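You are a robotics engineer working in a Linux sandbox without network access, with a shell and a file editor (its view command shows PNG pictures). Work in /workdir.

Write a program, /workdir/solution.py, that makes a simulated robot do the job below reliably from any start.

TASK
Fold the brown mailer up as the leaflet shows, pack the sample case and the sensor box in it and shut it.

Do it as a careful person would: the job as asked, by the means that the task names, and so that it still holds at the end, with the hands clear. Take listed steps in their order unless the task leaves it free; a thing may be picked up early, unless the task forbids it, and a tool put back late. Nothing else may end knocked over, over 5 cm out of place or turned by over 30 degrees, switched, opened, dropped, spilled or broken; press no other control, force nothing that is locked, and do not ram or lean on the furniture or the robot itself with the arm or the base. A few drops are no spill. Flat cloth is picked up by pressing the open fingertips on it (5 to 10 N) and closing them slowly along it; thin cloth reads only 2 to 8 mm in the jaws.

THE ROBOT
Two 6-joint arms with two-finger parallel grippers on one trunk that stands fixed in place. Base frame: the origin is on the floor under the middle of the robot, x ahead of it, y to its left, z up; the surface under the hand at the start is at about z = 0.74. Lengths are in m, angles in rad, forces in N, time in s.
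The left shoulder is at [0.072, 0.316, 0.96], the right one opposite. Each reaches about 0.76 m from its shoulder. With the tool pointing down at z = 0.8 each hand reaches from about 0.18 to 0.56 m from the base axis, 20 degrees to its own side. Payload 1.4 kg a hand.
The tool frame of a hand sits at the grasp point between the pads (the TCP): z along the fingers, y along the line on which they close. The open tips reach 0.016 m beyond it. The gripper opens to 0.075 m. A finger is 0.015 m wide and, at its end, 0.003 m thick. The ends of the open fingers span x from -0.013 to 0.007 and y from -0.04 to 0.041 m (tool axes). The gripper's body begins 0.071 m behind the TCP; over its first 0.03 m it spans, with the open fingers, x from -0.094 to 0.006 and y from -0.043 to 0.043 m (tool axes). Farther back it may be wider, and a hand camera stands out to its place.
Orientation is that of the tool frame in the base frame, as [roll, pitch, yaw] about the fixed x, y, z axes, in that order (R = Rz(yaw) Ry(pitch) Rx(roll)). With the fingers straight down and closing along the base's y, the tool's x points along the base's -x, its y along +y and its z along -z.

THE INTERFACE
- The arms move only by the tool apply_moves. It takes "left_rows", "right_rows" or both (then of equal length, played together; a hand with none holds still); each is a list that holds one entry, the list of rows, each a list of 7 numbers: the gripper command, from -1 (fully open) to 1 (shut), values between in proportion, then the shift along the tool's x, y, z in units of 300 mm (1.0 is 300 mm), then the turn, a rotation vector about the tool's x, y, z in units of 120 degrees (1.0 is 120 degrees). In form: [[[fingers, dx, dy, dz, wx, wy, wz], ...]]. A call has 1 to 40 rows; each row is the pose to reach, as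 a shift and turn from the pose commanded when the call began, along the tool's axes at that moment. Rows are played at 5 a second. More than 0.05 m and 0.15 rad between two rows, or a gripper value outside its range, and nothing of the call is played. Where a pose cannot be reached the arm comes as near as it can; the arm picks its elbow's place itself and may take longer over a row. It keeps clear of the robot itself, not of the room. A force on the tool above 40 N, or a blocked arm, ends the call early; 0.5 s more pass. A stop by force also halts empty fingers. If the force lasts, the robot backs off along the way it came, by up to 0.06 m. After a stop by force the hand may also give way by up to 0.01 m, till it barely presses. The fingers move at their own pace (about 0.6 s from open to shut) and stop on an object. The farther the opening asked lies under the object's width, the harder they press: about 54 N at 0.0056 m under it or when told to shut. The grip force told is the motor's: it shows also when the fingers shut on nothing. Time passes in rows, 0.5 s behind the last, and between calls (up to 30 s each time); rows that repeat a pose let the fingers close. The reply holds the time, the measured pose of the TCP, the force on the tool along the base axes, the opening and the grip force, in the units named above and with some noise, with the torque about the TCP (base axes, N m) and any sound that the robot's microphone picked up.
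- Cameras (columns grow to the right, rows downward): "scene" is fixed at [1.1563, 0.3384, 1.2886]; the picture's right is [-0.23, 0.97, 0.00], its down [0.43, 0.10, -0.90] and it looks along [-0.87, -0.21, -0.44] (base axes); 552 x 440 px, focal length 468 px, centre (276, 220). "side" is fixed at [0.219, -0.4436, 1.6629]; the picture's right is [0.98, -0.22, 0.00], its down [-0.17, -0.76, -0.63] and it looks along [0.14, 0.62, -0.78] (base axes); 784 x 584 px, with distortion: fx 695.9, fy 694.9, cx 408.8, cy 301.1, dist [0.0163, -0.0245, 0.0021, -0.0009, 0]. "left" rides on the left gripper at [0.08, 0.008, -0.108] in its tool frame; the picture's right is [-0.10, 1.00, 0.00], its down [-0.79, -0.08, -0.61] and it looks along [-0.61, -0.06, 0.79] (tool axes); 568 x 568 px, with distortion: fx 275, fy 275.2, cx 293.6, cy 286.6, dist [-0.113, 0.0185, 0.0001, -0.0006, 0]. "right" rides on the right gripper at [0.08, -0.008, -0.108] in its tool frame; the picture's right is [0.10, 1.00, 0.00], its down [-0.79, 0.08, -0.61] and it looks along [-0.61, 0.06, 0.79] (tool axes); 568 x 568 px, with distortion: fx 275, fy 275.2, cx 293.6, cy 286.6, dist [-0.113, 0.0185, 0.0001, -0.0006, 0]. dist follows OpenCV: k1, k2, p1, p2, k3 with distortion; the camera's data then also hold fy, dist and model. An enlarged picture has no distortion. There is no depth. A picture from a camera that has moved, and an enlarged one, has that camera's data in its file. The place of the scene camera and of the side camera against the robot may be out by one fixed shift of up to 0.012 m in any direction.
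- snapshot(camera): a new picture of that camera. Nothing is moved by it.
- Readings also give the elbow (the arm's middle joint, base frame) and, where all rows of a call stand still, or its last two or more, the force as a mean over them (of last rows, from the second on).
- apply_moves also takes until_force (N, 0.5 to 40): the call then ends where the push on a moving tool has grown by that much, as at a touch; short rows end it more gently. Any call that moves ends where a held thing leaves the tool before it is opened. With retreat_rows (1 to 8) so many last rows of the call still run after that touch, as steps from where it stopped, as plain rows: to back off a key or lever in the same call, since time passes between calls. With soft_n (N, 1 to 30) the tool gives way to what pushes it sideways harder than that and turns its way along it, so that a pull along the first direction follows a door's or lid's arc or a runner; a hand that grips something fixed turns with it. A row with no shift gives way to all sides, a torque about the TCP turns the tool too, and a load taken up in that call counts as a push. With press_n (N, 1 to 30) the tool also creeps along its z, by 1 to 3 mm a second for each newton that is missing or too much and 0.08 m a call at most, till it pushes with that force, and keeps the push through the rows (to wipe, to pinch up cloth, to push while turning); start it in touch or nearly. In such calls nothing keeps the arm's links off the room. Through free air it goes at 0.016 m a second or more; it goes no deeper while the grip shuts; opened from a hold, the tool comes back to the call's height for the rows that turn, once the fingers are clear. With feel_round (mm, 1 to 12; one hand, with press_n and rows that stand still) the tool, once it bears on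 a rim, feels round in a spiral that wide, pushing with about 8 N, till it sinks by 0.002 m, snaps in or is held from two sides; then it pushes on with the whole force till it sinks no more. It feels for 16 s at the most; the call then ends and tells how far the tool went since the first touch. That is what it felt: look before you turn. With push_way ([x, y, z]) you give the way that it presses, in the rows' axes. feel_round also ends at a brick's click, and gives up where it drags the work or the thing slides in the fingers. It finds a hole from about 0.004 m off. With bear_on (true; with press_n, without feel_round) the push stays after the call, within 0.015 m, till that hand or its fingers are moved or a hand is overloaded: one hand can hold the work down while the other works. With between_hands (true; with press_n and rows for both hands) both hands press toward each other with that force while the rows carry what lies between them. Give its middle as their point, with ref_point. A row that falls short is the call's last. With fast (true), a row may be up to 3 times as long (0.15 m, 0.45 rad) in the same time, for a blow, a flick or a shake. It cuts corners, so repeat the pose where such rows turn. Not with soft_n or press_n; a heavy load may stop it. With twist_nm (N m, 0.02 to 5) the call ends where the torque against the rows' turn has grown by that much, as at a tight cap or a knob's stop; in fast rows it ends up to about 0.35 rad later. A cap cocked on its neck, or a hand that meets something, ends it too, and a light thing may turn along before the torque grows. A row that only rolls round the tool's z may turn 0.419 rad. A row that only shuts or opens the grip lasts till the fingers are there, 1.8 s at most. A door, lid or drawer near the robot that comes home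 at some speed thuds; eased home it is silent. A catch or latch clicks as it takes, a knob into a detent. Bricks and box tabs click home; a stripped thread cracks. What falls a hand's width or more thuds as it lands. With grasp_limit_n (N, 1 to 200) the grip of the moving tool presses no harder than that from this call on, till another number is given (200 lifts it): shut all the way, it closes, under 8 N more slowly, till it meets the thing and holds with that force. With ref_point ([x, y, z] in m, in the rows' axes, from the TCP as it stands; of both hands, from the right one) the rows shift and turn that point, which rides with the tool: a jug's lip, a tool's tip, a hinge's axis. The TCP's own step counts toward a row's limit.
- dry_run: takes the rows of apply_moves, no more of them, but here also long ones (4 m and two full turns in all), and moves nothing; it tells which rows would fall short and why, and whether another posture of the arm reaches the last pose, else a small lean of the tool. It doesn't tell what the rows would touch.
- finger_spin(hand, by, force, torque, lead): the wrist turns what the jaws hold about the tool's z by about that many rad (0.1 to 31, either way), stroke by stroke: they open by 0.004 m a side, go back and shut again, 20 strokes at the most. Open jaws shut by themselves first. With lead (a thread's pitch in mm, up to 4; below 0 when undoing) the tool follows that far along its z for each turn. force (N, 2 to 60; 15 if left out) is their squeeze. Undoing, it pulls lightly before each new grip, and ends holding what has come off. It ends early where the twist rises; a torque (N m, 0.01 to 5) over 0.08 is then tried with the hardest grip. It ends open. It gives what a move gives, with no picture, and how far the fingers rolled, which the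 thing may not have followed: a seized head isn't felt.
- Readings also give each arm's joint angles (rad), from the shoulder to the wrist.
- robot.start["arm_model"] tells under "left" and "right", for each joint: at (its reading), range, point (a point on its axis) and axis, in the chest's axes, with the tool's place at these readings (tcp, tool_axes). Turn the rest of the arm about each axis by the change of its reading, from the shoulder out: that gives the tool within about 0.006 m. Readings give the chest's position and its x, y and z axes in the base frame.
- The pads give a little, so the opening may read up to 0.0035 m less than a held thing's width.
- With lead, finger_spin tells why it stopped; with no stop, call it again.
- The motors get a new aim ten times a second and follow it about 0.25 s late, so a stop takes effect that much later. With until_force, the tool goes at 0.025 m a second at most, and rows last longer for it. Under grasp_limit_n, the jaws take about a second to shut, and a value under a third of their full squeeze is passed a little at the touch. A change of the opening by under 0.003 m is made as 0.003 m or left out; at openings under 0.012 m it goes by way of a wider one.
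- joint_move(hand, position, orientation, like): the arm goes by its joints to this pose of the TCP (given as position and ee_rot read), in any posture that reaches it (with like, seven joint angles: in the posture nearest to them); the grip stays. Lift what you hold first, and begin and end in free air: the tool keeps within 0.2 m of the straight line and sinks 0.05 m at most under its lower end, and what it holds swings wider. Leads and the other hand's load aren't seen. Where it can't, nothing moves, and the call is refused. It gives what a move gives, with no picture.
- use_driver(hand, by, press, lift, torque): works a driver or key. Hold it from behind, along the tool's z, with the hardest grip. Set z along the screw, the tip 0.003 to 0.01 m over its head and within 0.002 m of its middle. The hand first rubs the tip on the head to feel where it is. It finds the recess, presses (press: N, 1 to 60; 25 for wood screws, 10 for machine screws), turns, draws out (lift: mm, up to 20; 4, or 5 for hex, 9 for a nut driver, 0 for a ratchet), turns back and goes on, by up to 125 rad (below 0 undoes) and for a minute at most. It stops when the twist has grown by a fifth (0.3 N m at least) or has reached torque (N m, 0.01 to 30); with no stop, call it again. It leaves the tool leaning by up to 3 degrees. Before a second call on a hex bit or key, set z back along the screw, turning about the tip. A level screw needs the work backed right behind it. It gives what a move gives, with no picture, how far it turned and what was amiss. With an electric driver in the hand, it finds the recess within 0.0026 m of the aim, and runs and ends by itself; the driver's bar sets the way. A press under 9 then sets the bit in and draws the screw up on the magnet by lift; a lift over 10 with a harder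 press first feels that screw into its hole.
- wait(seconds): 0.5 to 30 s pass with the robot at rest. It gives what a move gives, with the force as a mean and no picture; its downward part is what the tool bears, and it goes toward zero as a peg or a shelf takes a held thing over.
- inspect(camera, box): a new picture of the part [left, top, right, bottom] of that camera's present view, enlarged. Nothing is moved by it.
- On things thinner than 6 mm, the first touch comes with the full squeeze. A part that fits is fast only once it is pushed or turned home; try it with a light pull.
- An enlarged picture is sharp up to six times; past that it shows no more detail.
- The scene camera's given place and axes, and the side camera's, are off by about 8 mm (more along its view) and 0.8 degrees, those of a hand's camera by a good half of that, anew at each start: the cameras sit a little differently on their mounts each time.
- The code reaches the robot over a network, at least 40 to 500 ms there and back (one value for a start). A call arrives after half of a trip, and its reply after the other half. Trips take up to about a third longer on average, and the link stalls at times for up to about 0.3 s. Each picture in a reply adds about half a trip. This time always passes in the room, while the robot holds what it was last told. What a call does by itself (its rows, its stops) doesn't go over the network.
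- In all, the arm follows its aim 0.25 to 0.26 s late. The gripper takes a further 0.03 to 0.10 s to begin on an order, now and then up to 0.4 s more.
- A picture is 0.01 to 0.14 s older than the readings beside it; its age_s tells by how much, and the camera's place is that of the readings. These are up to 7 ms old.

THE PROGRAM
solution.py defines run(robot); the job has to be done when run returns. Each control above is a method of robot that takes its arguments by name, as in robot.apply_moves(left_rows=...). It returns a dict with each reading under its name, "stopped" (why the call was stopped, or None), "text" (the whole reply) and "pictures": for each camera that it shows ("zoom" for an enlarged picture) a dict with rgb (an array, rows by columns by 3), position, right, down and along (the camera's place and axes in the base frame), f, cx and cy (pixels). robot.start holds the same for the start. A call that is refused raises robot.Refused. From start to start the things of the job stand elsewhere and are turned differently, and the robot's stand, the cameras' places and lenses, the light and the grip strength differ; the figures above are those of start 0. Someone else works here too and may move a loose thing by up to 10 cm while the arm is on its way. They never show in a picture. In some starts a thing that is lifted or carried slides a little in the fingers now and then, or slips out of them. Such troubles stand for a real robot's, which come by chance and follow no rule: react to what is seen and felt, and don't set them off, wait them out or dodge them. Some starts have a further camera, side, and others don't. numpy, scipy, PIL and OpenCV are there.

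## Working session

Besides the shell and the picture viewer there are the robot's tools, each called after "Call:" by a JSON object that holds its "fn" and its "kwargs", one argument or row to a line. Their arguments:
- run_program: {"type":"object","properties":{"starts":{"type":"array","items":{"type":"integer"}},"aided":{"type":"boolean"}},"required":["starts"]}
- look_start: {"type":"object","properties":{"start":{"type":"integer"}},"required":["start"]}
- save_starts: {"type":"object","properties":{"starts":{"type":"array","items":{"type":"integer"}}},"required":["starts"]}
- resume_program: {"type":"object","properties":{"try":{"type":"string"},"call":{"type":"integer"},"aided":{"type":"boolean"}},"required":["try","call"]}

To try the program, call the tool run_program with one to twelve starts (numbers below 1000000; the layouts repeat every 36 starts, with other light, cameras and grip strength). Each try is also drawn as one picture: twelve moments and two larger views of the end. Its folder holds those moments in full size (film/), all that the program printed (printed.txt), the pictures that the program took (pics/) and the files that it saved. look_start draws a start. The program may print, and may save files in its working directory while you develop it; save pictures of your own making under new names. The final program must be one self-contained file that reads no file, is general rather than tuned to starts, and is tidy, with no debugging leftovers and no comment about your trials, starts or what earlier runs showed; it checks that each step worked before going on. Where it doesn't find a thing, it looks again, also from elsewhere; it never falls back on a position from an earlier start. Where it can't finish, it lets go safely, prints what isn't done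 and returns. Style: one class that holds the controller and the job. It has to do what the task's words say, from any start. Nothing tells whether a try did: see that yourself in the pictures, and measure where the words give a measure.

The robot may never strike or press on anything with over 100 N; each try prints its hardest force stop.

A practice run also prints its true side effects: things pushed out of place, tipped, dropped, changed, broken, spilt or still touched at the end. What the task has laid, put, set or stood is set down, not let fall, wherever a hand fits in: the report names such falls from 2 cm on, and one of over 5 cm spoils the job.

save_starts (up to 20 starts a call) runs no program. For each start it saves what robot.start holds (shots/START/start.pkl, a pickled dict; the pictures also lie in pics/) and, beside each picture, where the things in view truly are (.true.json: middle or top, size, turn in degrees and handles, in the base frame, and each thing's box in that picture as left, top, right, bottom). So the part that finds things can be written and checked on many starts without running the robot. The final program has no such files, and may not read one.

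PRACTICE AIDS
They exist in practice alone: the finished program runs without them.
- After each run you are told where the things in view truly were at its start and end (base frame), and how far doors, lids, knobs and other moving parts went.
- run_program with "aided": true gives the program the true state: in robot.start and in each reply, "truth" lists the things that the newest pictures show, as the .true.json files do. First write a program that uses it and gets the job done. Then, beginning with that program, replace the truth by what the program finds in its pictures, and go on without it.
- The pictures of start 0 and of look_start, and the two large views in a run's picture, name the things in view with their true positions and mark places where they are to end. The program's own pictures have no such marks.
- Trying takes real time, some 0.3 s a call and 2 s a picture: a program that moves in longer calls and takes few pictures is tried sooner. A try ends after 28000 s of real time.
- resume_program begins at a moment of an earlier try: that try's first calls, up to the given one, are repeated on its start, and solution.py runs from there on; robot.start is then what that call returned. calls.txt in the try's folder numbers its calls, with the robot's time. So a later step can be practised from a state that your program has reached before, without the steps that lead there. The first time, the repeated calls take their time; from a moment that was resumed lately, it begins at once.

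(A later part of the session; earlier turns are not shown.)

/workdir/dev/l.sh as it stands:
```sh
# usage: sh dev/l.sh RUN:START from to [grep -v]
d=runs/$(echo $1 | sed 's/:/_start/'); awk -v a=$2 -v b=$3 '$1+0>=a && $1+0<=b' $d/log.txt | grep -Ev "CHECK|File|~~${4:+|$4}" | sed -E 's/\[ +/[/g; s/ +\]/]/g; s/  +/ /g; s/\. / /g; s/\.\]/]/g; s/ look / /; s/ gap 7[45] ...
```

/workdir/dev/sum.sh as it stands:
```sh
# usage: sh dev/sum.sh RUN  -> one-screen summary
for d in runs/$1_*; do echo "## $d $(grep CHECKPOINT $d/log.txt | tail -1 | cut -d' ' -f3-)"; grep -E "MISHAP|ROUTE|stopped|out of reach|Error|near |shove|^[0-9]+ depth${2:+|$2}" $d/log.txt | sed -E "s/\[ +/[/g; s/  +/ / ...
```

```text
truly, parts that move: brown mailer right inner wall turns from 90 (shut) to 0 (open) degrees: 0 at the start, -0.6 to 10.6 on the way, 1 at the end; brown mailer right wall top turns from 90 (shut) to 0 (open) degrees: 0 at the start, -0.6 to 11.6 on the way, 1 at the end; brown mailer right outer wall turns from 90 (shut) to 0 (open) degrees: 0 at the start, 0 to 105.9 on the way, 42.1 at the end; brown mailer right front ear turns from 90 (shut) to 0 (open) degrees: -0 at the start, -0 to 130.2 on the way, 67 at the end; brown mailer right back ear turns from 90 (shut) to 0 (open) degrees: 0 at the start, 0 to 129.4 on the way, 66.2 at the end; brown mailer front wall turns from 90 (shut) to 0 (open) degrees: 0 at the start, -1.1 to 92 on the way, 52.6 at the end; brown mailer right lid wing turns from 90 (shut) to 0 (open) degrees: 0 at the start, 0 to 0.2 on the way, 0.2 at the end; brown mailer back wall turns from 90 (shut) to 0 (open) degrees: -0 at the start, -0 to 62.6 on the way, 25.4 at the end
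Trying again to fold the mailer up: the mailer is not where it was.
Trying again to fold the mailer up: the mailer is not where it was.
Stopped: cannot find the mailer. Still to do: fold the mailer up, pack the things, shut the lid.

start 24: the program ran to its end; ended at 1669 s after 685 calls; force stops 0; side effects: none; picture: runs/103_start24/film.png
truly, at the start (base frame, m): brown mailer middle [0.375, -0.133, 0.741], turned 33.0 degrees; sample case middle [0.352, 0.318, 0.749], turned -15.0 degrees; brown mailer inside top [0.373, -0.129, 0.743], turned 33.0 degrees; sensor box middle [0.329, -0.409, 0.75], turned 6.0 degrees; brown mailer lid middle [0.268, 0.032, 0.741], turned to 0.0 degrees (shut 90.0, open 0.0); brown mailer tuck flap middle [0.217, 0.111, 0.741], turned to -0.0 degrees (shut 90.0, open 0.0); brown mailer right lid wing middle [0.369, 0.099, 0.741], turned to 0.0 degrees (shut 90.0, open 0.0); brown mailer back wall middle [0.321, -0.049, 0.741], turned to -0.0 degrees (shut 90.0, open 0.0); brown mailer left lid wing middle [0.165, -0.033, 0.741], turned to 0.0 degrees (shut 90.0, open 0.0); brown mailer left front ear middle [0.315, -0.288, 0.741], turned to -0.0 degrees (shut 90.0, open 0.0); brown mailer left outer wall middle [0.256, -0.209, 0.741], turned to 0.0 degrees (shut 90.0, open 0.0); brown mailer right back ear middle [0.435, 0.023, 0.741], turned to 0.0 degrees (shut 90.0, open 0.0); brown mailer left wall top middle [0.226, -0.229, 0.741], turned to 0.0 degrees (shut 90.0, open 0.0); brown mailer left inner wall middle [0.197, -0.248, 0.741], turned to 0.0 degrees (shut 90.0, open 0.0); brown mailer front wall middle [0.429, -0.216, 0.741], turned to 0.0 degrees (shut 90.0, open 0.0); brown mailer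 left back ear middle [0.208, -0.124, 0.741], turned to 0.0 degrees (shut 90.0, open 0.0)
truly, at the end (base frame, m): brown mailer middle [0.408, -0.006, 0.741], turned -86.0 degrees; sample case middle [0.378, -0.01, 0.752], turned -85.0 degrees; brown mailer inside top [0.412, -0.006, 0.743], turned -86.0 degrees; sensor box middle [0.448, -0.003, 0.753], turned 96.0 degrees; brown mailer right wall top middle [0.416, -0.111, 0.806], turned to 93.7 degrees (shut 90.0, open 0.0); brown mailer left wall top middle [0.401, 0.099, 0.806], turned to 93.4 degrees (shut 90.0, open 0.0); brown mailer right outer wall middle [0.416, -0.114, 0.774], turned to 89.6 degrees (shut 90.0, open 0.0); brown mailer right front ear middle [0.379, -0.114, 0.773], turned to 89.6 degrees (shut 90.0, open 0.0); brown mailer right lid wing middle [0.415, -0.103, 0.78], turned to 89.1 degrees (shut 90.0, open 0.0); brown mailer right inner wall middle [0.416, -0.107, 0.774], turned to 85.6 degrees (shut 90.0, open 0.0); brown mailer left outer wall middle [0.401, 0.102, 0.774], turned to 89.6 degrees (shut 90.0, open 0.0); brown mailer right back ear middle [0.452, -0.108, 0.772], turned to 89.6 degrees (shut 90.0, open 0.0); brown mailer left lid wing middle [0.401, 0.091, 0.78], turned to 89.1 degrees (shut 90.0, open 0.0); brown mailer left inner wall middle [0.401, 0.095, 0.774], turned to 86.0 degrees (shut 90.0, open 0.0); brown mailer left front ear middle [0.364, 0.096, 0.773], turned to 89.6 degrees (shut 90.0, open 0.0); brown mailer left back ear middle [0.437, 0.101, 0.772], turned to 89.6 degrees (shut 90.0, open 0.0)
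truly, parts that move: brown mailer lid turns from 90 (shut) to 0 (open) degrees: 0 at the start, -1.4 to 90.9 on the way, 90.9 at the end; brown mailer tuck flap turns from 90 (shut) to 0 (open) degrees: -0 at the start, -0.6 to 127.6 on the way, 88.8 at the end; brown mailer right lid wing turns from 90 (shut) to 0 (open) degrees: 0 at the start, 0 to 95.8 on the way, 89.1 at the end; brown mailer back wall turns from 90 (shut) to 0 (open) degrees: -0 at the start, -1.3 to 91.2 on the way, 91.2 at the end; brown mailer left lid wing turns from 90 (shut) to 0 (open) degrees: 0 at the start, -0.4 to 91.6 on the way, 89.1 at the end; brown mailer left front ear turns from 90 (shut) to 0 (open) degrees: -0 at the start, -0 to 134.2 on the way, 89.6 at the end; brown mailer left outer wall turns from 90 (shut) to 0 (open) degrees: 0 at the start, 0 to 106.3 on the way, 89.6 at the end; brown mailer right back ear turns from 90 (shut) to 0 (open) degrees: 0 at the start, 0 to 134.3 on the way, 89.6 at the end
Trying again to crease the blank: the outer does not stay up.
Trying again to crease the blank: the outer does not stay up.
Trying again to crease the blank: the outer does not stay up.
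The mailer is folded, packed and shut.

start 27: the program ran to its end; ended at 1105 s after 497 calls; force stops 0; side effects: none; picture: runs/103_start27/film.png
truly, at the start (base frame, m): brown mailer middle [0.539, 0.043, 0.741], turned 94.0 degrees; sample case middle [0.388, 0.29, 0.749], turned -143.0 degrees; brown mailer inside top [0.535, 0.043, 0.743], turned 94.0 degrees; sensor box middle [0.537, -0.27, 0.75], turned 165.0 degrees; brown mailer right lid wing middle [0.333, 0.15, 0.741], turned to 0.0 degrees (shut 90.0, open 0.0); brown mailer right back ear middle [0.432, 0.171, 0.741], turned to 0.0 degrees (shut 90.0, open 0.0); brown mailer lid middle [0.343, 0.029, 0.741], turned to 0.0 degrees (shut 90.0, open 0.0); brown mailer right wall top middle [0.526, 0.219, 0.741], turned to 0.0 degrees (shut 90.0, open 0.0); brown mailer right outer wall middle [0.529, 0.184, 0.741], turned to 0.0 degrees (shut 90.0, open 0.0); brown mailer back wall middle [0.44, 0.036, 0.741], turned to -0.0 degrees (shut 90.0, open 0.0); brown mailer right inner wall middle [0.524, 0.255, 0.741], turned to 0.0 degrees (shut 90.0, open 0.0); brown mailer tuck flap middle [0.249, 0.022, 0.741], turned to -0.0 degrees (shut 90.0, open 0.0); brown mailer right front ear middle [0.627, 0.185, 0.741], turned to -0.0 degrees (shut 90.0, open 0.0); brown mailer left lid wing middle [0.35, -0.092, 0.741], turned to 0.0 degrees (shut 90.0, open 0.0); brown mailer left back ear middle [0.451, -0.099, 0.741], turned to 0.0 degrees (shut 90.0, open 0.0); brown mailer front wall middle [0.637, 0.05, 0.741], turned to 0.0 degrees (shut 90.0, open 0.0)
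truly, at the end (base frame, m): brown mailer middle [0.402, -0.002, 0.741], turned -87.0 degrees; sample case middle [0.369, 0.001, 0.752], turned 89.0 degrees; brown mailer inside top [0.406, -0.002, 0.743], turned -87.0 degrees; sensor box middle [0.441, -0.005, 0.753], turned -87.0 degrees; brown mailer right wall top middle [0.407, -0.107, 0.806], turned to 93.1 degrees (shut 90.0, open 0.0); brown mailer left wall top middle [0.398, 0.103, 0.806], turned to 93.2 degrees (shut 90.0, open 0.0); brown mailer right lid wing middle [0.403, -0.1, 0.79], turned to 88.9 degrees (shut 90.0, open 0.0); brown mailer left lid wing middle [0.395, 0.095, 0.79], turned to 88.9 degrees (shut 90.0, open 0.0); brown mailer right outer wall middle [0.407, -0.111, 0.774], turned to 89.6 degrees (shut 90.0, open 0.0); brown mailer right front ear middle [0.37, -0.109, 0.773], turned to 89.6 degrees (shut 90.0, open 0.0); brown mailer left outer wall middle [0.397, 0.106, 0.774], turned to 89.6 degrees (shut 90.0, open 0.0); brown mailer right inner wall middle [0.407, -0.104, 0.774], turned to 86.3 degrees (shut 90.0, open 0.0); brown mailer left front ear middle [0.361, 0.101, 0.773], turned to 89.6 degrees (shut 90.0, open 0.0); brown mailer left inner wall middle [0.398, 0.099, 0.774], turned to 86.2 degrees (shut 90.0, open 0.0); brown mailer left back ear middle [0.434, 0.104, 0.772], turned to 89.6 degrees (shut 90.0, open 0.0); brown mailer right back ear middle [0.443, -0.106, 0.772], turned to 89.6 degrees (shut 90.0, open 0.0)
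truly, parts that move: brown mailer right lid wing turns from 90 (shut) to 0 (open) degrees: 0 at the start, 0 to 93.6 on the way, 88.9 at the end; brown mailer right back ear turns from 90 (shut) to 0 (open) degrees: 0 at the start, 0 to 130.9 on the way, 89.6 at the end; brown mailer lid turns from 90 (shut) to 0 (open) degrees: 0 at the start, -1.6 to 82.6 on the way, 82.5 at the end; brown mailer right wall top turns from 90 (shut) to 0 (open) degrees: 0 at the start, -0.7 to 100.2 on the way, 93.1 at the end; brown mailer right outer wall turns from 90 (shut) to 0 (open) degrees: 0 at the start, 0 to 106.6 on the way, 89.6 at the end; brown mailer back wall turns from 90 (shut) to 0 (open) degrees: -0 at the start, -0.6 to 92 on the way, 91.1 at the end; brown mailer right inner wall turns from 90 (shut) to 0 (open) degrees: 0 at the start, -0.5 to 110.8 on the way, 86.3 at the end; brown mailer tuck flap turns from 90 (shut) to 0 (open) degrees: -0 at the start, -0.1 to 126.2 on the way, 96.2 at the end
Trying again to fold the mailer up: the mailer is not where it was.
The mailer is folded, packed and shut.

start 35: the program ran to its end; ended at 1088 s after 467 calls; force stops 0; side effects: none; picture: runs/103_start35/film.png
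truly, at the start (base frame, m): brown mailer middle [0.27, 0.041, 0.741], turned -77.0 degrees; sample case middle [0.529, 0.268, 0.749], turned 15.0 degrees; brown mailer inside top [0.274, 0.042, 0.743], turned -77.0 degrees; sensor box middle [0.283, -0.339, 0.75], turned 29.0 degrees; brown mailer right wall top middle [0.31, -0.131, 0.741], turned to 0.0 degrees (shut 90.0, open 0.0); brown mailer right inner wall middle [0.318, -0.165, 0.741], turned to 0.0 degrees (shut 90.0, open 0.0); brown mailer right outer wall middle [0.302, -0.096, 0.741], turned to 0.0 degrees (shut 90.0, open 0.0); brown mailer right front ear middle [0.205, -0.112, 0.741], turned to -0.0 degrees (shut 90.0, open 0.0); brown mailer right back ear middle [0.396, -0.068, 0.741], turned to 0.0 degrees (shut 90.0, open 0.0); brown mailer left inner wall middle [0.223, 0.248, 0.741], turned to 0.0 degrees (shut 90.0, open 0.0); brown mailer front wall middle [0.174, 0.019, 0.741], turned to 0.0 degrees (shut 90.0, open 0.0); brown mailer back wall middle [0.367, 0.064, 0.741], turned to -0.0 degrees (shut 90.0, open 0.0); brown mailer right lid wing middle [0.49, -0.033, 0.741], turned to 0.0 degrees (shut 90.0, open 0.0); brown mailer left wall top middle [0.231, 0.214, 0.741], turned to 0.0 degrees (shut 90.0, open 0.0); brown mailer left back ear middle [0.335, 0.195, 0.741], turned to 0.0 degrees (shut 90.0, open 0.0); brown mailer left outer wall middle [0.239, 0.179, 0.741], turned to 0.0 degrees (shut 90.0, open 0.0)
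truly, at the end (base frame, m): brown mailer middle [0.402, -0.005, 0.741], turned -87.0 degrees; sample case middle [0.372, -0.002, 0.752], turned -88.0 degrees; sensor box middle [0.441, -0.009, 0.753], turned -86.0 degrees; brown mailer right wall top middle [0.408, -0.11, 0.806], turned to 93.2 degrees (shut 90.0, open 0.0); brown mailer left wall top middle [0.396, 0.1, 0.806], turned to 93.1 degrees (shut 90.0, open 0.0); brown mailer right outer wall middle [0.408, -0.114, 0.774], turned to 89.6 degrees (shut 90.0, open 0.0); brown mailer right front ear middle [0.371, -0.112, 0.773], turned to 89.6 degrees (shut 90.0, open 0.0); brown mailer right lid wing middle [0.407, -0.103, 0.78], turned to 89.1 degrees (shut 90.0, open 0.0); brown mailer right inner wall middle [0.408, -0.107, 0.774], turned to 86.1 degrees (shut 90.0, open 0.0); brown mailer left outer wall middle [0.396, 0.103, 0.774], turned to 89.6 degrees (shut 90.0, open 0.0); brown mailer left lid wing middle [0.396, 0.092, 0.78], turned to 89.1 degrees (shut 90.0, open 0.0); brown mailer left inner wall middle [0.396, 0.096, 0.774], turned to 86.3 degrees (shut 90.0, open 0.0); brown mailer left back ear middle [0.432, 0.102, 0.772], turned to 89.6 degrees (shut 90.0, open 0.0); brown mailer lid middle [0.402, -0.005, 0.804], turned to 90.9 degrees (shut 90.0, open 0.0); brown mailer front wall middle [0.335, -0.009, 0.774], turned to 89.2 degrees (shut 90.0, open 0.0); brown mailer tuck flap middle [0.338, -0.009, 0.773], turned to 88.8 degrees (shut 90.0, open 0.0)
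truly, parts that move: brown mailer right wall top turns from 90 (shut) to 0 (open) degrees: 0 at the start, -0.6 to 100.3 on the way, 93.2 at the end; brown mailer right inner wall turns from 90 (shut) to 0 (open) degrees: 0 at the start, -0.7 to 108.3 on the way, 86.1 at the end; brown mailer right outer wall turns from 90 (shut) to 0 (open) degrees: 0 at the start, 0 to 100.7 on the way, 89.6 at the end; brown mailer right front ear turns from 90 (shut) to 0 (open) degrees: -0 at the start, -0 to 133.7 on the way, 89.6 at the end; brown mailer right back ear turns from 90 (shut) to 0 (open) degrees: 0 at the start, 0 to 130.2 on the way, 89.6 at the end; brown mailer left inner wall turns from 90 (shut) to 0 (open) degrees: 0 at the start, -0.6 to 107.9 on the way, 86.3 at the end; brown mailer front wall turns from 90 (shut) to 0 (open) degrees: 0 at the start, 0 to 92 on the way, 89.2 at the end; brown mailer back wall turns from 90 (shut) to 0 (open) degrees: -0 at the start, -0.1 to 92 on the way, 91.2 at the end
The mailer is folded, packed and shut.

start 37: the program ran to its end; ended at 1 s after 2 calls; force stops 0; side effects: none; picture: runs/103_start37/film.png
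truly, at the start (base frame, m): brown mailer middle [0.411, 0.107, 0.741], turned 25.0 degrees; sample case middle [0.464, 0.479, 0.749], turned -102.0 degrees; brown mailer inside top [0.41, 0.11, 0.743], turned 25.0 degrees; sensor box middle [0.478, -0.228, 0.75], turned -177.0 degrees; brown mailer tuck flap middle [0.287, 0.369, 0.741], turned to -0.0 degrees (shut 90.0, open 0.0); brown mailer lid middle [0.327, 0.284, 0.741], turned to 0.0 degrees (shut 90.0, open 0.0); brown mailer left lid wing middle [0.217, 0.233, 0.741], turned to 0.0 degrees (shut 90.0, open 0.0); brown mailer right lid wing middle [0.436, 0.337, 0.741], turned to 0.0 degrees (shut 90.0, open 0.0); brown mailer back wall middle [0.369, 0.196, 0.741], turned to -0.0 degrees (shut 90.0, open 0.0); brown mailer left front ear middle [0.332, -0.04, 0.741], turned to -0.0 degrees (shut 90.0, open 0.0); brown mailer left back ear middle [0.248, 0.137, 0.741], turned to 0.0 degrees (shut 90.0, open 0.0); brown mailer right back ear middle [0.491, 0.253, 0.741], turned to 0.0 degrees (shut 90.0, open 0.0)
truly, at the end (base frame, m): brown mailer middle [0.411, 0.107, 0.741], turned 25.0 degrees; sample case middle [0.464, 0.479, 0.749], turned -102.0 degrees; brown mailer inside top [0.41, 0.11, 0.743], turned 25.0 degrees; sensor box middle [0.478, -0.228, 0.75], turned -177.0 degrees; brown mailer tuck flap middle [0.287, 0.369, 0.741], turned to -0.0 degrees (shut 90.0, open 0.0); brown mailer lid middle [0.327, 0.284, 0.741], turned to 0.0 degrees (shut 90.0, open 0.0); brown mailer left lid wing middle [0.217, 0.233, 0.741], turned to 0.0 degrees (shut 90.0, open 0.0); brown mailer right lid wing middle [0.436, 0.337, 0.741], turned to 0.0 degrees (shut 90.0, open 0.0); brown mailer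 back wall middle [0.369, 0.196, 0.741], turned to -0.0 degrees (shut 90.0, open 0.0); brown mailer left front ear middle [0.332, -0.04, 0.741], turned to -0.0 degrees (shut 90.0, open 0.0); brown mailer left back ear middle [0.248, 0.137, 0.741], turned to 0.0 degrees (shut 90.0, open 0.0); brown mailer right back ear middle [0.491, 0.253, 0.741], turned to 0.0 degrees (shut 90.0, open 0.0)
truly, parts that move: brown mailer tuck flap turns from 90 (shut) to 0 (open) degrees: -0 at the start, -0 to -0 on the way, -0 at the end; brown mailer lid turns from 90 (shut) to 0 (open) degrees: 0 at the start, 0 to 0 on the way, 0 at the end; brown mailer left lid wing turns from 90 (shut) to 0 (open) degrees: 0 at the start, 0 to 0 on the way, 0 at the end; brown mailer right lid wing turns from 90 (shut) to 0 (open) degrees: 0 at the start, 0 to 0 on the way, 0 at the end; brown mailer back wall turns from 90 (shut) to 0 (open) degrees: -0 at the start, -0 to -0 on the way, -0 at the end; brown mailer left front ear turns from 90 (shut) to 0 (open) degrees: -0 at the start, -0 to -0 on the way, -0 at the end; brown mailer left back ear turns from 90 (shut) to 0 (open) degrees: 0 at the start, 0 to 0 on the way, 0 at the end; brown mailer right back ear turns from 90 (shut) to 0 (open) degrees: 0 at the start, 0 to 0 on the way, 0 at the end
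Stopped: -1.0026666666666664 is not a number from -1 to 1. Still to do: find the things, clear the things out of the way, crease the blank, fold the mailer up, pack the things, shut the lid.
                      ~~~~~~~~~~~~~~~~~~~~~^^^^^
           ~~~~~~~~~~~~^^
Refused: -1.0026666666666664 is not a number from -1 to 1

start 39: the program ran to its end; ended at 1062 s after 474 calls; force stops 0; side effects: none; picture: runs/103_start39/film.png
truly, at the start (base frame, m): brown mailer middle [0.397, 0.145, 0.741], turned 21.0 degrees; sample case middle [0.482, 0.516, 0.749], turned 35.0 degrees; brown mailer inside top [0.396, 0.148, 0.743], turned 21.0 degrees; sensor box middle [0.437, -0.248, 0.75], turned -94.0 degrees; brown mailer back wall middle [0.361, 0.237, 0.741], turned to -0.0 degrees (shut 90.0, open 0.0); brown mailer left front ear middle [0.307, 0.004, 0.741], turned to -0.0 degrees (shut 90.0, open 0.0); brown mailer lid middle [0.326, 0.328, 0.741], turned to 0.0 degrees (shut 90.0, open 0.0); brown mailer left back ear middle [0.236, 0.187, 0.741], turned to 0.0 degrees (shut 90.0, open 0.0); brown mailer left lid wing middle [0.212, 0.285, 0.741], turned to 0.0 degrees (shut 90.0, open 0.0); brown mailer left wall top middle [0.233, 0.08, 0.741], turned to 0.0 degrees (shut 90.0, open 0.0); brown mailer left inner wall middle [0.2, 0.067, 0.741], turned to 0.0 degrees (shut 90.0, open 0.0); brown mailer left outer wall middle [0.266, 0.093, 0.741], turned to 0.0 degrees (shut 90.0, open 0.0); brown mailer right back ear middle [0.487, 0.285, 0.741], turned to 0.0 degrees (shut 90.0, open 0.0); brown mailer right lid wing middle [0.438, 0.373, 0.741], turned to 0.0 degrees (shut 90.0, open 0.0); brown mailer tuck flap middle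 [0.292, 0.415, 0.741], turned to -0.0 degrees (shut 90.0, open 0.0); brown mailer front wall middle [0.433, 0.053, 0.741], turned to 0.0 degrees (shut 90.0, open 0.0)
truly, at the end (base frame, m): brown mailer middle [0.4, -0.007, 0.741], turned -88.0 degrees; sample case middle [0.369, -0.002, 0.752], turned -89.0 degrees; brown mailer inside top [0.404, -0.006, 0.743], turned -88.0 degrees; sensor box middle [0.438, -0.009, 0.753], turned -88.0 degrees; brown mailer right wall top middle [0.404, -0.112, 0.806], turned to 94.1 degrees (shut 90.0, open 0.0); brown mailer left wall top middle [0.397, 0.099, 0.806], turned to 93.0 degrees (shut 90.0, open 0.0); brown mailer right outer wall middle [0.404, -0.115, 0.774], turned to 89.6 degrees (shut 90.0, open 0.0); brown mailer right front ear middle [0.367, -0.113, 0.773], turned to 89.6 degrees (shut 90.0, open 0.0); brown mailer right lid wing middle [0.403, -0.104, 0.78], turned to 89.1 degrees (shut 90.0, open 0.0); brown mailer left outer wall middle [0.397, 0.102, 0.774], turned to 89.6 degrees (shut 90.0, open 0.0); brown mailer right inner wall middle [0.404, -0.108, 0.774], turned to 85.3 degrees (shut 90.0, open 0.0); brown mailer left front ear middle [0.36, 0.097, 0.773], turned to 89.6 degrees (shut 90.0, open 0.0); brown mailer left lid wing middle [0.397, 0.091, 0.78], turned to 89.1 degrees (shut 90.0, open 0.0); brown mailer left inner wall middle [0.397, 0.095, 0.774], turned to 86.4 degrees (shut 90.0, open 0.0); brown mailer right back ear middle [0.44, -0.11, 0.772], turned to 89.6 degrees (shut 90.0, open 0.0); brown mailer left back ear middle [0.433, 0.1, 0.772], turned to 89.6 degrees (shut 90.0, open 0.0)
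truly, parts that move: brown mailer back wall turns from 90 (shut) to 0 (open) degrees: -0 at the start, -0 to 92 on the way, 91.2 at the end; brown mailer left front ear turns from 90 (shut) to 0 (open) degrees: -0 at the start, -0 to 131.8 on the way, 89.6 at the end; brown mailer lid turns from 90 (shut) to 0 (open) degrees: 0 at the start, -2.6 to 90.9 on the way, 90.9 at the end; brown mailer left back ear turns from 90 (shut) to 0 (open) degrees: 0 at the start, 0 to 126.7 on the way, 89.6 at the end; brown mailer left lid wing turns from 90 (shut) to 0 (open) degrees: 0 at the start, 0 to 93.6 on the way, 89.1 at the end; brown mailer left wall top turns from 90 (shut) to 0 (open) degrees: 0 at the start, -0.7 to 100.2 on the way, 93 at the end; brown mailer left inner wall turns from 90 (shut) to 0 (open) degrees: 0 at the start, -0.6 to 106.1 on the way, 86.4 at the end; brown mailer left outer wall turns from 90 (shut) to 0 (open) degrees: 0 at the start, 0 to 105.7 on the way, 89.6 at the end
The mailer is folded, packed and shut.

start 53: the program ran to its end; ended at 0 s after 2 calls; force stops 0; side effects: none; picture: runs/103_start53/film.png
truly, at the start (base frame, m): brown mailer middle [0.388, 0.045, 0.741], turned -79.0 degrees; sample case middle [0.531, 0.441, 0.749], turned 135.0 degrees; brown mailer inside top [0.392, 0.046, 0.743], turned -79.0 degrees; sensor box middle [0.612, -0.17, 0.75], turned -129.0 degrees; brown mailer left outer wall middle [0.362, 0.183, 0.741], turned to 0.0 degrees (shut 90.0, open 0.0); brown mailer left wall top middle [0.355, 0.219, 0.741], turned to 0.0 degrees (shut 90.0, open 0.0); brown mailer left inner wall middle [0.348, 0.253, 0.741], turned to 0.0 degrees (shut 90.0, open 0.0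); brown mailer left back ear middle [0.459, 0.196, 0.741], turned to 0.0 degrees (shut 90.0, open 0.0); brown mailer left front ear middle [0.267, 0.159, 0.741], turned to -0.0 degrees (shut 90.0, open 0.0); brown mailer back wall middle [0.486, 0.064, 0.741], turned to -0.0 degrees (shut 90.0, open 0.0); brown mailer left lid wing middle [0.559, 0.202, 0.741], turned to 0.0 degrees (shut 90.0, open 0.0); brown mailer front wall middle [0.292, 0.026, 0.741], turned to 0.0 degrees (shut 90.0, open 0.0); brown mailer lid middle [0.581, 0.082, 0.741], turned to -0.0 degrees (shut 90.0, open 0.0); brown mailer right outer wall middle [0.415, -0.093, 0.741], turned to 0.0 degrees (shut 90.0, open 0.0); brown mailer right inner wall middle [0.429, -0.163, 0.741], turned to 0.0 degrees (shut 90.0, open 0.0); brown mailer right back ear middle [0.51, -0.069, 0.741], turned to 0.0 degrees (shut 90.0, open 0.0)
truly, at the end (base frame, m): brown mailer middle [0.388, 0.045, 0.741], turned -79.0 degrees; sample case middle [0.531, 0.441, 0.749], turned 135.0 degrees; brown mailer inside top [0.392, 0.046, 0.743], turned -79.0 degrees; sensor box middle [0.612, -0.17, 0.75], turned -129.0 degrees; brown mailer left outer wall middle [0.362, 0.183, 0.741], turned to 0.0 degrees (shut 90.0, open 0.0); brown mailer left wall top middle [0.355, 0.219, 0.741], turned to 0.0 degrees (shut 90.0, open 0.0); brown mailer left inner wall middle [0.348, 0.253, 0.741], turned to 0.0 degrees (shut 90.0, open 0.0); brown mailer left back ear middle [0.459, 0.196, 0.741], turned to 0.0 degrees (shut 90.0, open 0.0); brown mailer left front ear middle [0.267, 0.159, 0.741], turned to -0.0 degrees (shut 90.0, open 0.0); brown mailer back wall middle [0.486, 0.064, 0.741], turned to -0.0 degrees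 (shut 90.0, open 0.0); brown mailer left lid wing middle [0.559, 0.202, 0.741], turned to 0.0 degrees (shut 90.0, open 0.0); brown mailer front wall middle [0.292, 0.026, 0.741], turned to 0.0 degrees (shut 90.0, open 0.0); brown mailer lid middle [0.581, 0.082, 0.741], turned to -0.0 degrees (shut 90.0, open 0.0); brown mailer right inner wall middle [0.429, -0.163, 0.741], turned to 0.0 degrees (shut 90.0, open 0.0); brown mailer right outer wall middle [0.415, -0.093, 0.741], turned to 0.0 degrees (shut 90.0, open 0.0); brown mailer right back ear middle [0.51, -0.069, 0.741], turned to 0.0 degrees (shut 90.0, open 0.0)
truly, parts that move: brown mailer left outer wall turns from 90 (shut) to 0 (open) degrees: 0 at the start, 0 to 0 on the way, 0 at the end; brown mailer left wall top turns from 90 (shut) to 0 (open) degrees: 0 at the start, 0 to 0 on the way, 0 at the end; brown mailer left inner wall turns from 90 (shut) to 0 (open) degrees: 0 at the start, 0 to 0 on the way, 0 at the end; brown mailer left back ear turns from 90 (shut) to 0 (open) degrees: 0 at the start, 0 to 0 on the way, 0 at the end; brown mailer left front ear turns from 90 (shut) to 0 (open) degrees: -0 at the start, -0 to -0 on the way, -0 at the end; brown mailer back wall turns from 90 (shut) to 0 (open) degrees: -0 at the start, -0 to -0 on the way, -0 at the end; brown mailer left lid wing turns from 90 (shut) to 0 (open) degrees: 0 at the start, 0 to 0 on the way, 0 at the end; brown mailer front wall turns from 90 (shut) to 0 (open) degrees: 0 at the start, 0 to 0 on the way, 0 at the end
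Stopped: -1.0026666666666664 is not a number from -1 to 1. Still to do: find the things, clear the things out of the way, crease the blank, fold the mailer up, pack the things, shut the lid.
                      ~~~~~~~~~~~~~~~~~~~~~^^^^^
           ~~~~~~~~~~~~^^
Refused: -1.0026666666666664 is not a number from -1 to 1

start 58: the program ran to its end; ended at 1 s after 2 calls; force stops 0; side effects: none; picture: runs/103_start58/film.png
truly, at the start (base frame, m): brown mailer middle [0.394, 0.081, 0.741], turned -70.0 degrees; sample case middle [0.61, 0.527, 0.749], turned 6.0 degrees; brown mailer inside top [0.398, 0.083, 0.743], turned -70.0 degrees; sensor box middle [0.624, -0.143, 0.75], turned 23.0 degrees; brown mailer left inner wall middle [0.322, 0.281, 0.741], turned to 0.0 degrees (shut 90.0, open 0.0); brown mailer left wall top middle [0.334, 0.247, 0.741], turned to 0.0 degrees (shut 90.0, open 0.0); brown mailer right inner wall middle [0.466, -0.118, 0.741], turned to 0.0 degrees (shut 90.0, open 0.0); brown mailer left outer wall middle [0.346, 0.214, 0.741], turned to 0.0 degrees (shut 90.0, open 0.0); brown mailer right front ear middle [0.348, -0.079, 0.741], turned to -0.0 degrees (shut 90.0, open 0.0); brown mailer left back ear middle [0.44, 0.241, 0.741], turned to 0.0 degrees (shut 90.0, open 0.0); brown mailer right wall top middle [0.454, -0.085, 0.741], turned to 0.0 degrees (shut 90.0, open 0.0); brown mailer left front ear middle [0.256, 0.175, 0.741], turned to -0.0 degrees (shut 90.0, open 0.0)
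truly, at the end (base frame, m): brown mailer middle [0.394, 0.081, 0.741], turned -70.0 degrees; sample case middle [0.61, 0.527, 0.749], turned 6.0 degrees; brown mailer inside top [0.398, 0.083, 0.743], turned -70.0 degrees; sensor box middle [0.624, -0.143, 0.75], turned 23.0 degrees; brown mailer left inner wall middle [0.322, 0.281, 0.741], turned to 0.0 degrees (shut 90.0, open 0.0); brown mailer left wall top middle [0.334, 0.247, 0.741], turned to 0.0 degrees (shut 90.0, open 0.0); brown mailer right inner wall middle [0.466, -0.118, 0.741], turned to 0.0 degrees (shut 90.0, open 0.0); brown mailer left outer wall middle [0.346, 0.214, 0.741], turned to 0.0 degrees (shut 90.0, open 0.0); brown mailer right front ear middle [0.348, -0.079, 0.741], turned to -0.0 degrees (shut 90.0, open 0.0); brown mailer left back ear middle [0.44, 0.241, 0.741], turned to 0.0 degrees (shut 90.0, open 0.0); brown mailer right wall top middle [0.454, -0.085, 0.741], turned to 0.0 degrees (shut 90.0, open 0.0); brown mailer left front ear middle [0.256, 0.175, 0.741], turned to -0.0 degrees (shut 90.0, open 0.0)
truly, parts that move: brown mailer left inner wall turns from 90 (shut) to 0 (open) degrees: 0 at the start, 0 to 0 on the way, 0 at the end; brown mailer left wall top turns from 90 (shut) to 0 (open) degrees: 0 at the start, 0 to 0 on the way, 0 at the end; brown mailer right inner wall turns from 90 (shut) to 0 (open) degrees: 0 at the start, 0 to 0 on the way, 0 at the end; brown mailer left outer wall turns from 90 (shut) to 0 (open) degrees: 0 at the start, 0 to 0 on the way, 0 at the end; brown mailer right front ear turns from 90 (shut) to 0 (open) degrees: -0 at the start, -0 to -0 on the way, -0 at the end; brown mailer left back ear turns from 90 (shut) to 0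 (open) degrees: 0 at the start, 0 to 0 on the way, 0 at the end; brown mailer right wall top turns from 90 (shut) to 0 (open) degrees: 0 at the start, 0 to 0 on the way, 0 at the end; brown mailer left front ear turns from 90 (shut) to 0 (open) degrees: -0 at the start, -0 to -0 on the way, -0 at the end
Stopped: -1.0026666666666664 is not a number from -1 to 1. Still to do: find the things, clear the things out of the way, crease the blank, fold the mailer up, pack the things, shut the lid.
                      ~~~~~~~~~~~~~~~~~~~~~^^^^^
           ~~~~~~~~~~~~^^
Refused: -1.0026666666666664 is not a number from -1 to 1

start 61: the program ran to its end; ended at 0 s after 2 calls; force stops 0; side effects: none; picture: runs/103_start61/film.png
truly, at the start (base frame, m): brown mailer middle [0.393, 0.061, 0.741], turned -12.0 degrees; sample case middle [0.237, 0.508, 0.749], turned 81.0 degrees; brown mailer inside top [0.394, 0.065, 0.743], turned -12.0 degrees; sensor box middle [0.397, -0.151, 0.75], turned 120.0 degrees; brown mailer left lid wing middle [0.315, 0.28, 0.741], turned to 0.0 degrees (shut 90.0, open 0.0); brown mailer left back ear middle [0.281, 0.184, 0.741], turned to 0.0 degrees (shut 90.0, open 0.0); brown mailer lid middle [0.433, 0.254, 0.741], turned to 0.0 degrees (shut 90.0, open 0.0); brown mailer back wall middle [0.413, 0.158, 0.741], turned to -0.0 degrees (shut 90.0, open 0.0); brown mailer left outer wall middle [0.255, 0.09, 0.741], turned to -0.0 degrees (shut 90.0, open 0.0); brown mailer left wall top middle [0.22, 0.097, 0.741], turned to 0.0 degrees (shut 90.0, open 0.0); brown mailer tuck flap middle [0.452, 0.346, 0.741], turned to -0.0 degrees (shut 90.0, open 0.0); brown mailer left inner wall middle [0.186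, 0.104, 0.741], turned to -0.0 degrees (shut 90.0, open 0.0); brown mailer right lid wing middle [0.552, 0.23, 0.741], turned to 0.0 degrees (shut 90.0, open 0.0); brown mailer right back ear middle [0.545, 0.13, 0.741], turned to 0.0 degrees (shut 90.0, open 0.0); brown mailer left front ear middle [0.241, -0.007, 0.741], turned to -0.0 degrees (shut 90.0, open 0.0); brown mailer front wall middle [0.373, -0.035, 0.741], turned to 0.0 degrees (shut 90.0, open 0.0)
truly, at the end (base frame, m): brown mailer middle [0.393, 0.061, 0.741], turned -12.0 degrees; sample case middle [0.237, 0.508, 0.749], turned 81.0 degrees; brown mailer inside top [0.394, 0.065, 0.743], turned -12.0 degrees; sensor box middle [0.397, -0.151, 0.75], turned 120.0 degrees; brown mailer left lid wing middle [0.315, 0.28, 0.741], turned to 0.0 degrees (shut 90.0, open 0.0); brown mailer left back ear middle [0.281, 0.184, 0.741], turned to 0.0 degrees (shut 90.0, open 0.0); brown mailer lid middle [0.433, 0.254, 0.741], turned to 0.0 degrees (shut 90.0, open 0.0); brown mailer back wall middle [0.413, 0.158, 0.741], turned to -0.0 degrees (shut 90.0, open 0.0); brown mailer left outer wall middle [0.255, 0.09, 0.741], turned to -0.0 degrees (shut 90.0, open 0.0); brown mailer left wall top middle [0.22, 0.097, 0.741], turned to 0.0 degrees (shut 90.0, open 0.0); brown mailer tuck flap middle [0.452, 0.346, 0.741], turned to -0.0 degrees (shut 90.0, open 0.0); brown mailer left inner wall middle [0.186, 0.104, 0.741], turned to -0.0 degrees (shut 90.0, open 0.0); brown mailer right lid wing middle [0.552, 0.23, 0.741], turned to 0.0 degrees (shut 90.0, open 0.0); brown mailer right back ear middle [0.545, 0.13, 0.741], turned to 0.0 degrees (shut 90.0, open 0.0); brown mailer left front ear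 middle [0.241, -0.007, 0.741], turned to -0.0 degrees (shut 90.0, open 0.0); brown mailer front wall middle [0.373, -0.035, 0.741], turned to 0.0 degrees (shut 90.0, open 0.0)
truly, parts that move: brown mailer left lid wing turns from 90 (shut) to 0 (open) degrees: 0 at the start, 0 to 0 on the way, 0 at the end; brown mailer left back ear turns from 90 (shut) to 0 (open) degrees: 0 at the start, 0 to 0 on the way, 0 at the end; brown mailer lid turns from 90 (shut) to 0 (open) degrees: 0 at the start, 0 to 0 on the way, 0 at the end; brown mailer back wall turns from 90 (shut) to 0 (open) degrees: -0 at the start, -0 to -0 on the way, -0 at the end; brown mailer left outer wall turns from 90 (shut) to 0 (open) degrees: -0 at the start, -0 to -0 on the way, -0 at the end; brown mailer left wall top turns from 90 (shut) to 0 (open) degrees: 0 at the start, 0 to 0 on the way, 0 at the end; brown mailer tuck flap turns from 90 (shut) to 0 (open) degrees: -0 at the start, -0 to -0 on the way, -0 at the end; brown mailer left inner wall turns from 90 (shut) to 0 (open) degrees: -0 at the start, -0 to -0 on the way, -0 at the end
Stopped: -1.0026666666666664 is not a number from -1 to 1. Still to do: find the things, clear the things out of the way, crease the blank, fold the mailer up, pack the things, shut the lid.
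                      ~~~~~~~~~~~~~~~~~~~~~^^^^^
           ~~~~~~~~~~~~^^
Refused: -1.0026666666666664 is not a number from -1 to 1

start 68: the program ran to its end; ended at 913 s after 428 calls; force stops 0; side effects: none; picture: runs/103_start68/film.png
truly, at the start (base frame, m): brown mailer middle [0.498, -0.007, 0.741], turned 46.0 degrees; sample case middle [0.541, 0.42, 0.749], turned -74.0 degrees; brown mailer inside top [0.495, -0.004, 0.743], turned 46.0 degrees; sensor box middle [0.429, -0.358, 0.75], turned -149.0 degrees; brown mailer lid middle [0.356, 0.13, 0.741], turned to 0.0 degrees (shut 90.0, open 0.0); brown mailer left inner wall middle [0.35, -0.16, 0.741], turned to 0.0 degrees (shut 90.0, open 0.0); brown mailer tuck flap middle [0.289, 0.195, 0.741], turned to -0.0 degrees (shut 90.0, open 0.0); brown mailer left wall top middle [0.375, -0.134, 0.741], turned to 0.0 degrees (shut 90.0, open 0.0); brown mailer left back ear middle [0.334, -0.036, 0.741], turned to 0.0 degrees (shut 90.0, open 0.0); brown mailer left outer wall middle [0.4, -0.108, 0.741], turned to 0.0 degrees (shut 90.0, open 0.0); brown mailer right lid wing middle [0.439, 0.218, 0.741], turned to 0.0 degrees (shut 90.0, open 0.0); brown mailer back wall middle [0.426, 0.062, 0.741], turned to -0.0 degrees (shut 90.0, open 0.0); brown mailer left lid wing middle [0.271, 0.043, 0.741], turned to 0.0 degrees (shut 90.0, open 0.0); brown mailer left front ear middle [0.474, -0.172, 0.741], turned to -0.0 degrees (shut 90.0, open 0.0); brown mailer right back ear middle [0.521, 0.158, 0.741], turned to 0.0 degrees (shut 90.0, open 0.0); brown mailer right outer wall middle [0.595, 0.095, 0.741], turned to 0.0 degrees (shut 90.0, open 0.0)
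truly, at the end (base frame, m): brown mailer middle [0.391, -0.007, 0.741], turned -88.0 degrees; sample case middle [0.36, 0.004, 0.752], turned 90.0 degrees; brown mailer inside top [0.395, -0.006, 0.743], turned -88.0 degrees; sensor box middle [0.43, -0.009, 0.753], turned -87.0 degrees; brown mailer right wall top middle [0.395, -0.112, 0.806], turned to 93.2 degrees (shut 90.0, open 0.0); brown mailer left wall top middle [0.388, 0.099, 0.806], turned to 93.1 degrees (shut 90.0, open 0.0); brown mailer right outer wall middle [0.395, -0.115, 0.774], turned to 89.6 degrees (shut 90.0, open 0.0); brown mailer right front ear middle [0.358, -0.113, 0.773], turned to 89.6 degrees (shut 90.0, open 0.0); brown mailer right lid wing middle [0.394, -0.104, 0.78], turned to 89.1 degrees (shut 90.0, open 0.0); brown mailer right inner wall middle [0.394, -0.108, 0.774], turned to 86.1 degrees (shut 90.0, open 0.0); brown mailer left outer wall middle [0.387, 0.102, 0.774], turned to 89.6 degrees (shut 90.0, open 0.0); brown mailer left front ear middle [0.351, 0.097, 0.773], turned to 89.6 degrees (shut 90.0, open 0.0); brown mailer left lid wing middle [0.388, 0.091, 0.78], turned to 89.1 degrees (shut 90.0, open 0.0); brown mailer right back ear middle [0.43, -0.11, 0.772], turned to 89.6 degrees (shut 90.0, open 0.0); brown mailer left inner wall middle [0.388, 0.095, 0.774], turned to 86.3 degrees (shut 90.0, open 0.0); brown mailer left back ear middle [0.423, 0.1, 0.772], turned to 89.6 degrees (shut 90.0, open 0.0)
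truly, parts that move: brown mailer lid turns from 90 (shut) to 0 (open) degrees: 0 at the start, -2 to 90.9 on the way, 90.9 at the end; brown mailer left inner wall turns from 90 (shut) to 0 (open) degrees: 0 at the start, -0.4 to 104.1 on the way, 86.3 at the end; brown mailer tuck flap turns from 90 (shut) to 0 (open) degrees: -0 at the start, -0 to 125.3 on the way, 88.7 at the end; brown mailer left wall top turns from 90 (shut) to 0 (open) degrees: 0 at the start, -0.8 to 100.2 on the way, 93.1 at the end; brown mailer left back ear turns from 90 (shut) to 0 (open) degrees: 0 at the start, 0 to 127.4 on the way, 89.6 at the end; brown mailer left outer wall turns from 90 (shut) to 0 (open) degrees: 0 at the start, 0 to 105.5 on the way, 89.6 at the end; brown mailer right lid wing turns from 90 (shut) to 0 (open) degrees: 0 at the start, 0 to 93.4 on the way, 89.1 at the end; brown mailer back wall turns from 90 (shut) to 0 (open) degrees: -0 at the start, -0 to 92 on the way, 91.1 at the end
Trying again to fold the mailer up: the front wall is out of reach.
The mailer is folded, packed and shut.
```

```bash
cd /workdir; H=5 W=150 sh dev/sum.sh 103 | grep -v depth; tail -qn1 runs/103_*/printed.txt | cut -c1-100
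```

```text
## runs/103_start0 work t 1793.1 real 2417 cpu 229
175 MISHAP the outer does not stay up [crease_blank, crease]
247 MISHAP the outer does not stay up [crease_blank, crease]
319 MISHAP the outer does not stay up [crease_blank, crease]
391 MISHAP the outer does not stay up [crease_blank, crease]
## runs/103_start13 work t 1003.9 real 1313 cpu 173
299 MISHAP the mailer is not where it was [fold_tray, f, stand_walls, crank, take, sight]
335 MISHAP the mailer is not where it was [fold_tray, crease_wall, sight]
373 MISHAP cannot find the mailer [attempt, find_mailer]
## runs/103_start24 work t 1667.7 real 2192 cpu 170
186 MISHAP the outer does not stay up [crease_blank, crease]
269 MISHAP the outer does not stay up [crease_blank, crease]
341 MISHAP the outer does not stay up [crease_blank, crease]
## runs/103_start27 work t 1103.5 real 1527 cpu 125
237 MISHAP the mailer is not where it was [fold_tray, f, stand_walls, raise_front, sight]
## runs/103_start35 work t 1086.0 real 1468 cpu 68
48 sensor box near [291.2 -421.1 23.3] 1.1
453 > stopped in row 3 (right hand): the held thing left the tool; the commanded pose is now the measured one
## runs/103_start37 mishap1 t 0.0 real 0 cpu 0
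1 MISHAP -1.0026666666666664 is not a number from -1 to 1 [survey, _let_go, let_go, retire, travel, go, move, play, play, call, call, _answer]
## runs/103_start39 work t 1060.3 real 1477 cpu 85
## runs/103_start53 mishap1 t 0.0 real 0 cpu 0
1 MISHAP -1.0026666666666664 is not a number from -1 to 1 [survey, _let_go, let_go, retire, travel, go, move, play, play, call, call, _answer]
## runs/103_start58 mishap1 t 0.0 real 0 cpu 0
1 MISHAP -1.0026666666666664 is not a number from -1 to 1 [survey, _let_go, let_go, retire, travel, go, move, play, play, call, call, _answer]
## runs/103_start61 mishap1 t 0.0 real 0 cpu 0
1 MISHAP -1.0026666666666664 is not a number from -1 to 1 [survey, _let_go, let_go, retire, travel, go, move, play, play, call, call, _answer]
## runs/103_start68 work t 911.6 real 1289 cpu 91
176 MISHAP the front wall is out of reach [fold_tray, crease_wall, crank]
## runs/103_start8 work t 926.4 real 1180 cpu 252
37 sample case near [475.6 482.4 3. ] 0.69
40 sample case near [573.2 500.6 186.8] 0.89
54 sensor box near [718.1 -76.5 40.6] 0.76
66 sensor box near [727.9 -67.3 42.9] 1.02
The mailer is folded, packed and shut.
Stopped: cannot find the mailer. Still to do: fold the mailer up, pack the things, shut the lid.
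The mailer is folded, packed and shut.
The mailer is folded, packed and shut.
The mailer is folded, packed and shut.

The mailer is folded, packed and shut.



The mailer is folded, packed and shut.
Stopped: the front wall is out of reach. Still to do: fold the mailer up, pack the things, shut the 
```

```bash
cd /workdir; sed -i 's/        return 1000 \* self.reply\[NAME\[s\] + ._finger_gap.\]/        return np.clip(1000 * self.reply[NAME[s] + '"'_finger_gap'"'], 0, OPEN)/' src/c_ctl.py; grep -n "_finger_gap" src/c_ctl.py; for r in 0 24 35 39 68 13 27 8; do echo "# $r"; grep -E "^[0-9]+ (edge|pried)" runs/103_start$r/log.txt | sed -E 's/\[ +/[/g; s/  +/ /g; s/ gap 7[45][.0-9]*//; s/ err//; s/ (r|l)(b|f)e:[-0-9]+//g; s/ box\[[^]]*\]//' | paste - - | tail -n +5 | tail -n 5 | cut -c1-120; done
```

```text
40:        return np.clip(1000 * self.reply[NAME[s] + '_finger_gap'], 0, OPEN)
# 0
456 edge r [0.7 -3.3 0.6] lr:-0	459 pried r [-1. -1.6 2.1] ro:29 rr:11 ri:10 lr:-0
475 edge l [-8.7 -2.6 0.7] rr:1 lr:-0	478 pried l [12.9 -0.4 4.6] rr:1
486 edge l [-0.6 -3.1 1.7] ro:51 rr:1 lr:-0	489 pried l [12.8 0.9 4.7] ro:51 rr:1 lr:-1
497 edge l [-2.8 -3.5 1.4] ro:51 rr:1 lr:-0	500 pried l [13.4 -0.5 4. ] ro:51 rr:1 lr:0
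508 edge l [-4.3 -3.4 1.1] ro:51 rr:1 lr:0	511 pried l [-0.2 -3.1 1.2] ro:51 rr:1 lo:27 lr:13 li:12
# 24
384 edge r [0.2 -3.8 0.3] rr:-0	387 pried r [-13.3 -0.6 3.7] rr:-1 ri:-1
395 edge r [2.7 -3.5 0.3] rr:-0	398 pried r [-13.3 -0.8 2.9] rr:0
406 edge r [6.1 -4.3 -0.3]	409 pried r [1.1 -4.2 -0.4] ro:27 rr:12 ri:11
425 edge l [-9.5 -4.1 1.8] rr:1	428 pried l [12.6 0.8 4.4] rr:1
436 edge l [-9.1 -3.4 1.6] ro:51 rr:1 lo:0	439 pried l [-0.6 -4. -0.1] ro:51 rr:1 lo:25 lr:14 li:13
# 35
159 edge r [-0. -3.2 2.5] rr:-0	162 pried r [-11.7 -0.2 3.4] rr:-1
170 edge r [3.1 -2.5 2.2] ro:-0 rr:8	173 pried r [-5. -3.6 -0.4] ro:23 rr:26 ri:10
189 edge l [-0.6 -3.2 2.6]	192 pried l [12.2 0.2 6. ] ro:48
200 edge l [-4.9 -2.6 1.9] ro:48	203 pried l [12.4 1.5 5.4] ro:48
211 edge l [-0.2 -3.4 1.9] ro:48 lo:-0	214 pried l [2. -3. 2.3] ro:48 lo:29 lr:12 li:11
# 39
135 edge r [0.8 -1.8 1.6]	138 pried r [0.7 -2.3 0.8] ro:27 rr:12 ri:12
154 edge l [-5.6 -3.6 1.1]	157 pried l [14.6 -1. 3.6]
165 edge l [0.5 -1.9 2.1] ro:52	168 pried l [15.8 -1.5 3.9] ro:52
176 edge l [-0. -3. 1.3] ro:52	179 pried l [14.9 -1.2 3.7] ro:52
187 edge l [-1.2 -3.2 1.2] ro:52	190 pried l [-0. -2.9 1. ] ro:52 lo:27 lr:13 li:12
# 68
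124 edge r [0.1 -2.1 1.9]	127 pried r [-3.6 -2.2 1.2] ro:29 rr:13 ri:12
143 edge l [0.5 -2.5 2.4]	146 pried l [14. -0.9 3.4]
154 edge l [-0. -2.6 1.6] ro:51	157 pried l [-0.9 -1.7 0.1] ro:51 lo:27 lr:12 li:11
# 13
176 edge r [-0.5 -2.5 1.5]	179 pried r [-14.2 -1.1 3.2]
187 edge r [-0.2 -2.7 0.9]	190 pried r [0.5 -3. 0.6] ro:29 rr:12 ri:11
206 edge l [2. -2.3 1.5]	209 pried l [13. -0.5 2.2]
217 edge l [1.7 -2.1 1.5]	220 pried l [14.1 -1.3 2.2]
228 edge l [0.8 -2.2 1.5]	231 pried l [-0.8 -2.1 -0.2] lo:26 lr:13 li:12
# 27
157 edge r [0.1 -1.6 1.8]	160 pried r [-14.5 -0.3 2.5]
168 edge r [0.6 -2. 2.1]	171 pried r [0.9 -2.4 -0.4] ro:26 rr:13 ri:12
187 edge l [-2.2 -0.4 1.6]	190 pried l [13.7 -0.2 2.3]
198 edge l [0.3 -2.5 1.8] ro:51	201 pried l [-1.7 -2.1 -0. ] ro:51 lo:26 lr:12 li:11
# 8
276 edge r [-0.9 -2.3 2.9]	279 pried r [-14.2 -2.7 1.5]
287 edge r [-0.7 -2.4 2.8] rr:1	290 pried r [0.6 -1.5 -0.2] ro:25 rr:13 ri:12
306 edge l [0.4 -1.4 2.4] rr:1	309 pried l [1.9 -1. 1. ] rr:1 lo:29 lr:12 li:11
```

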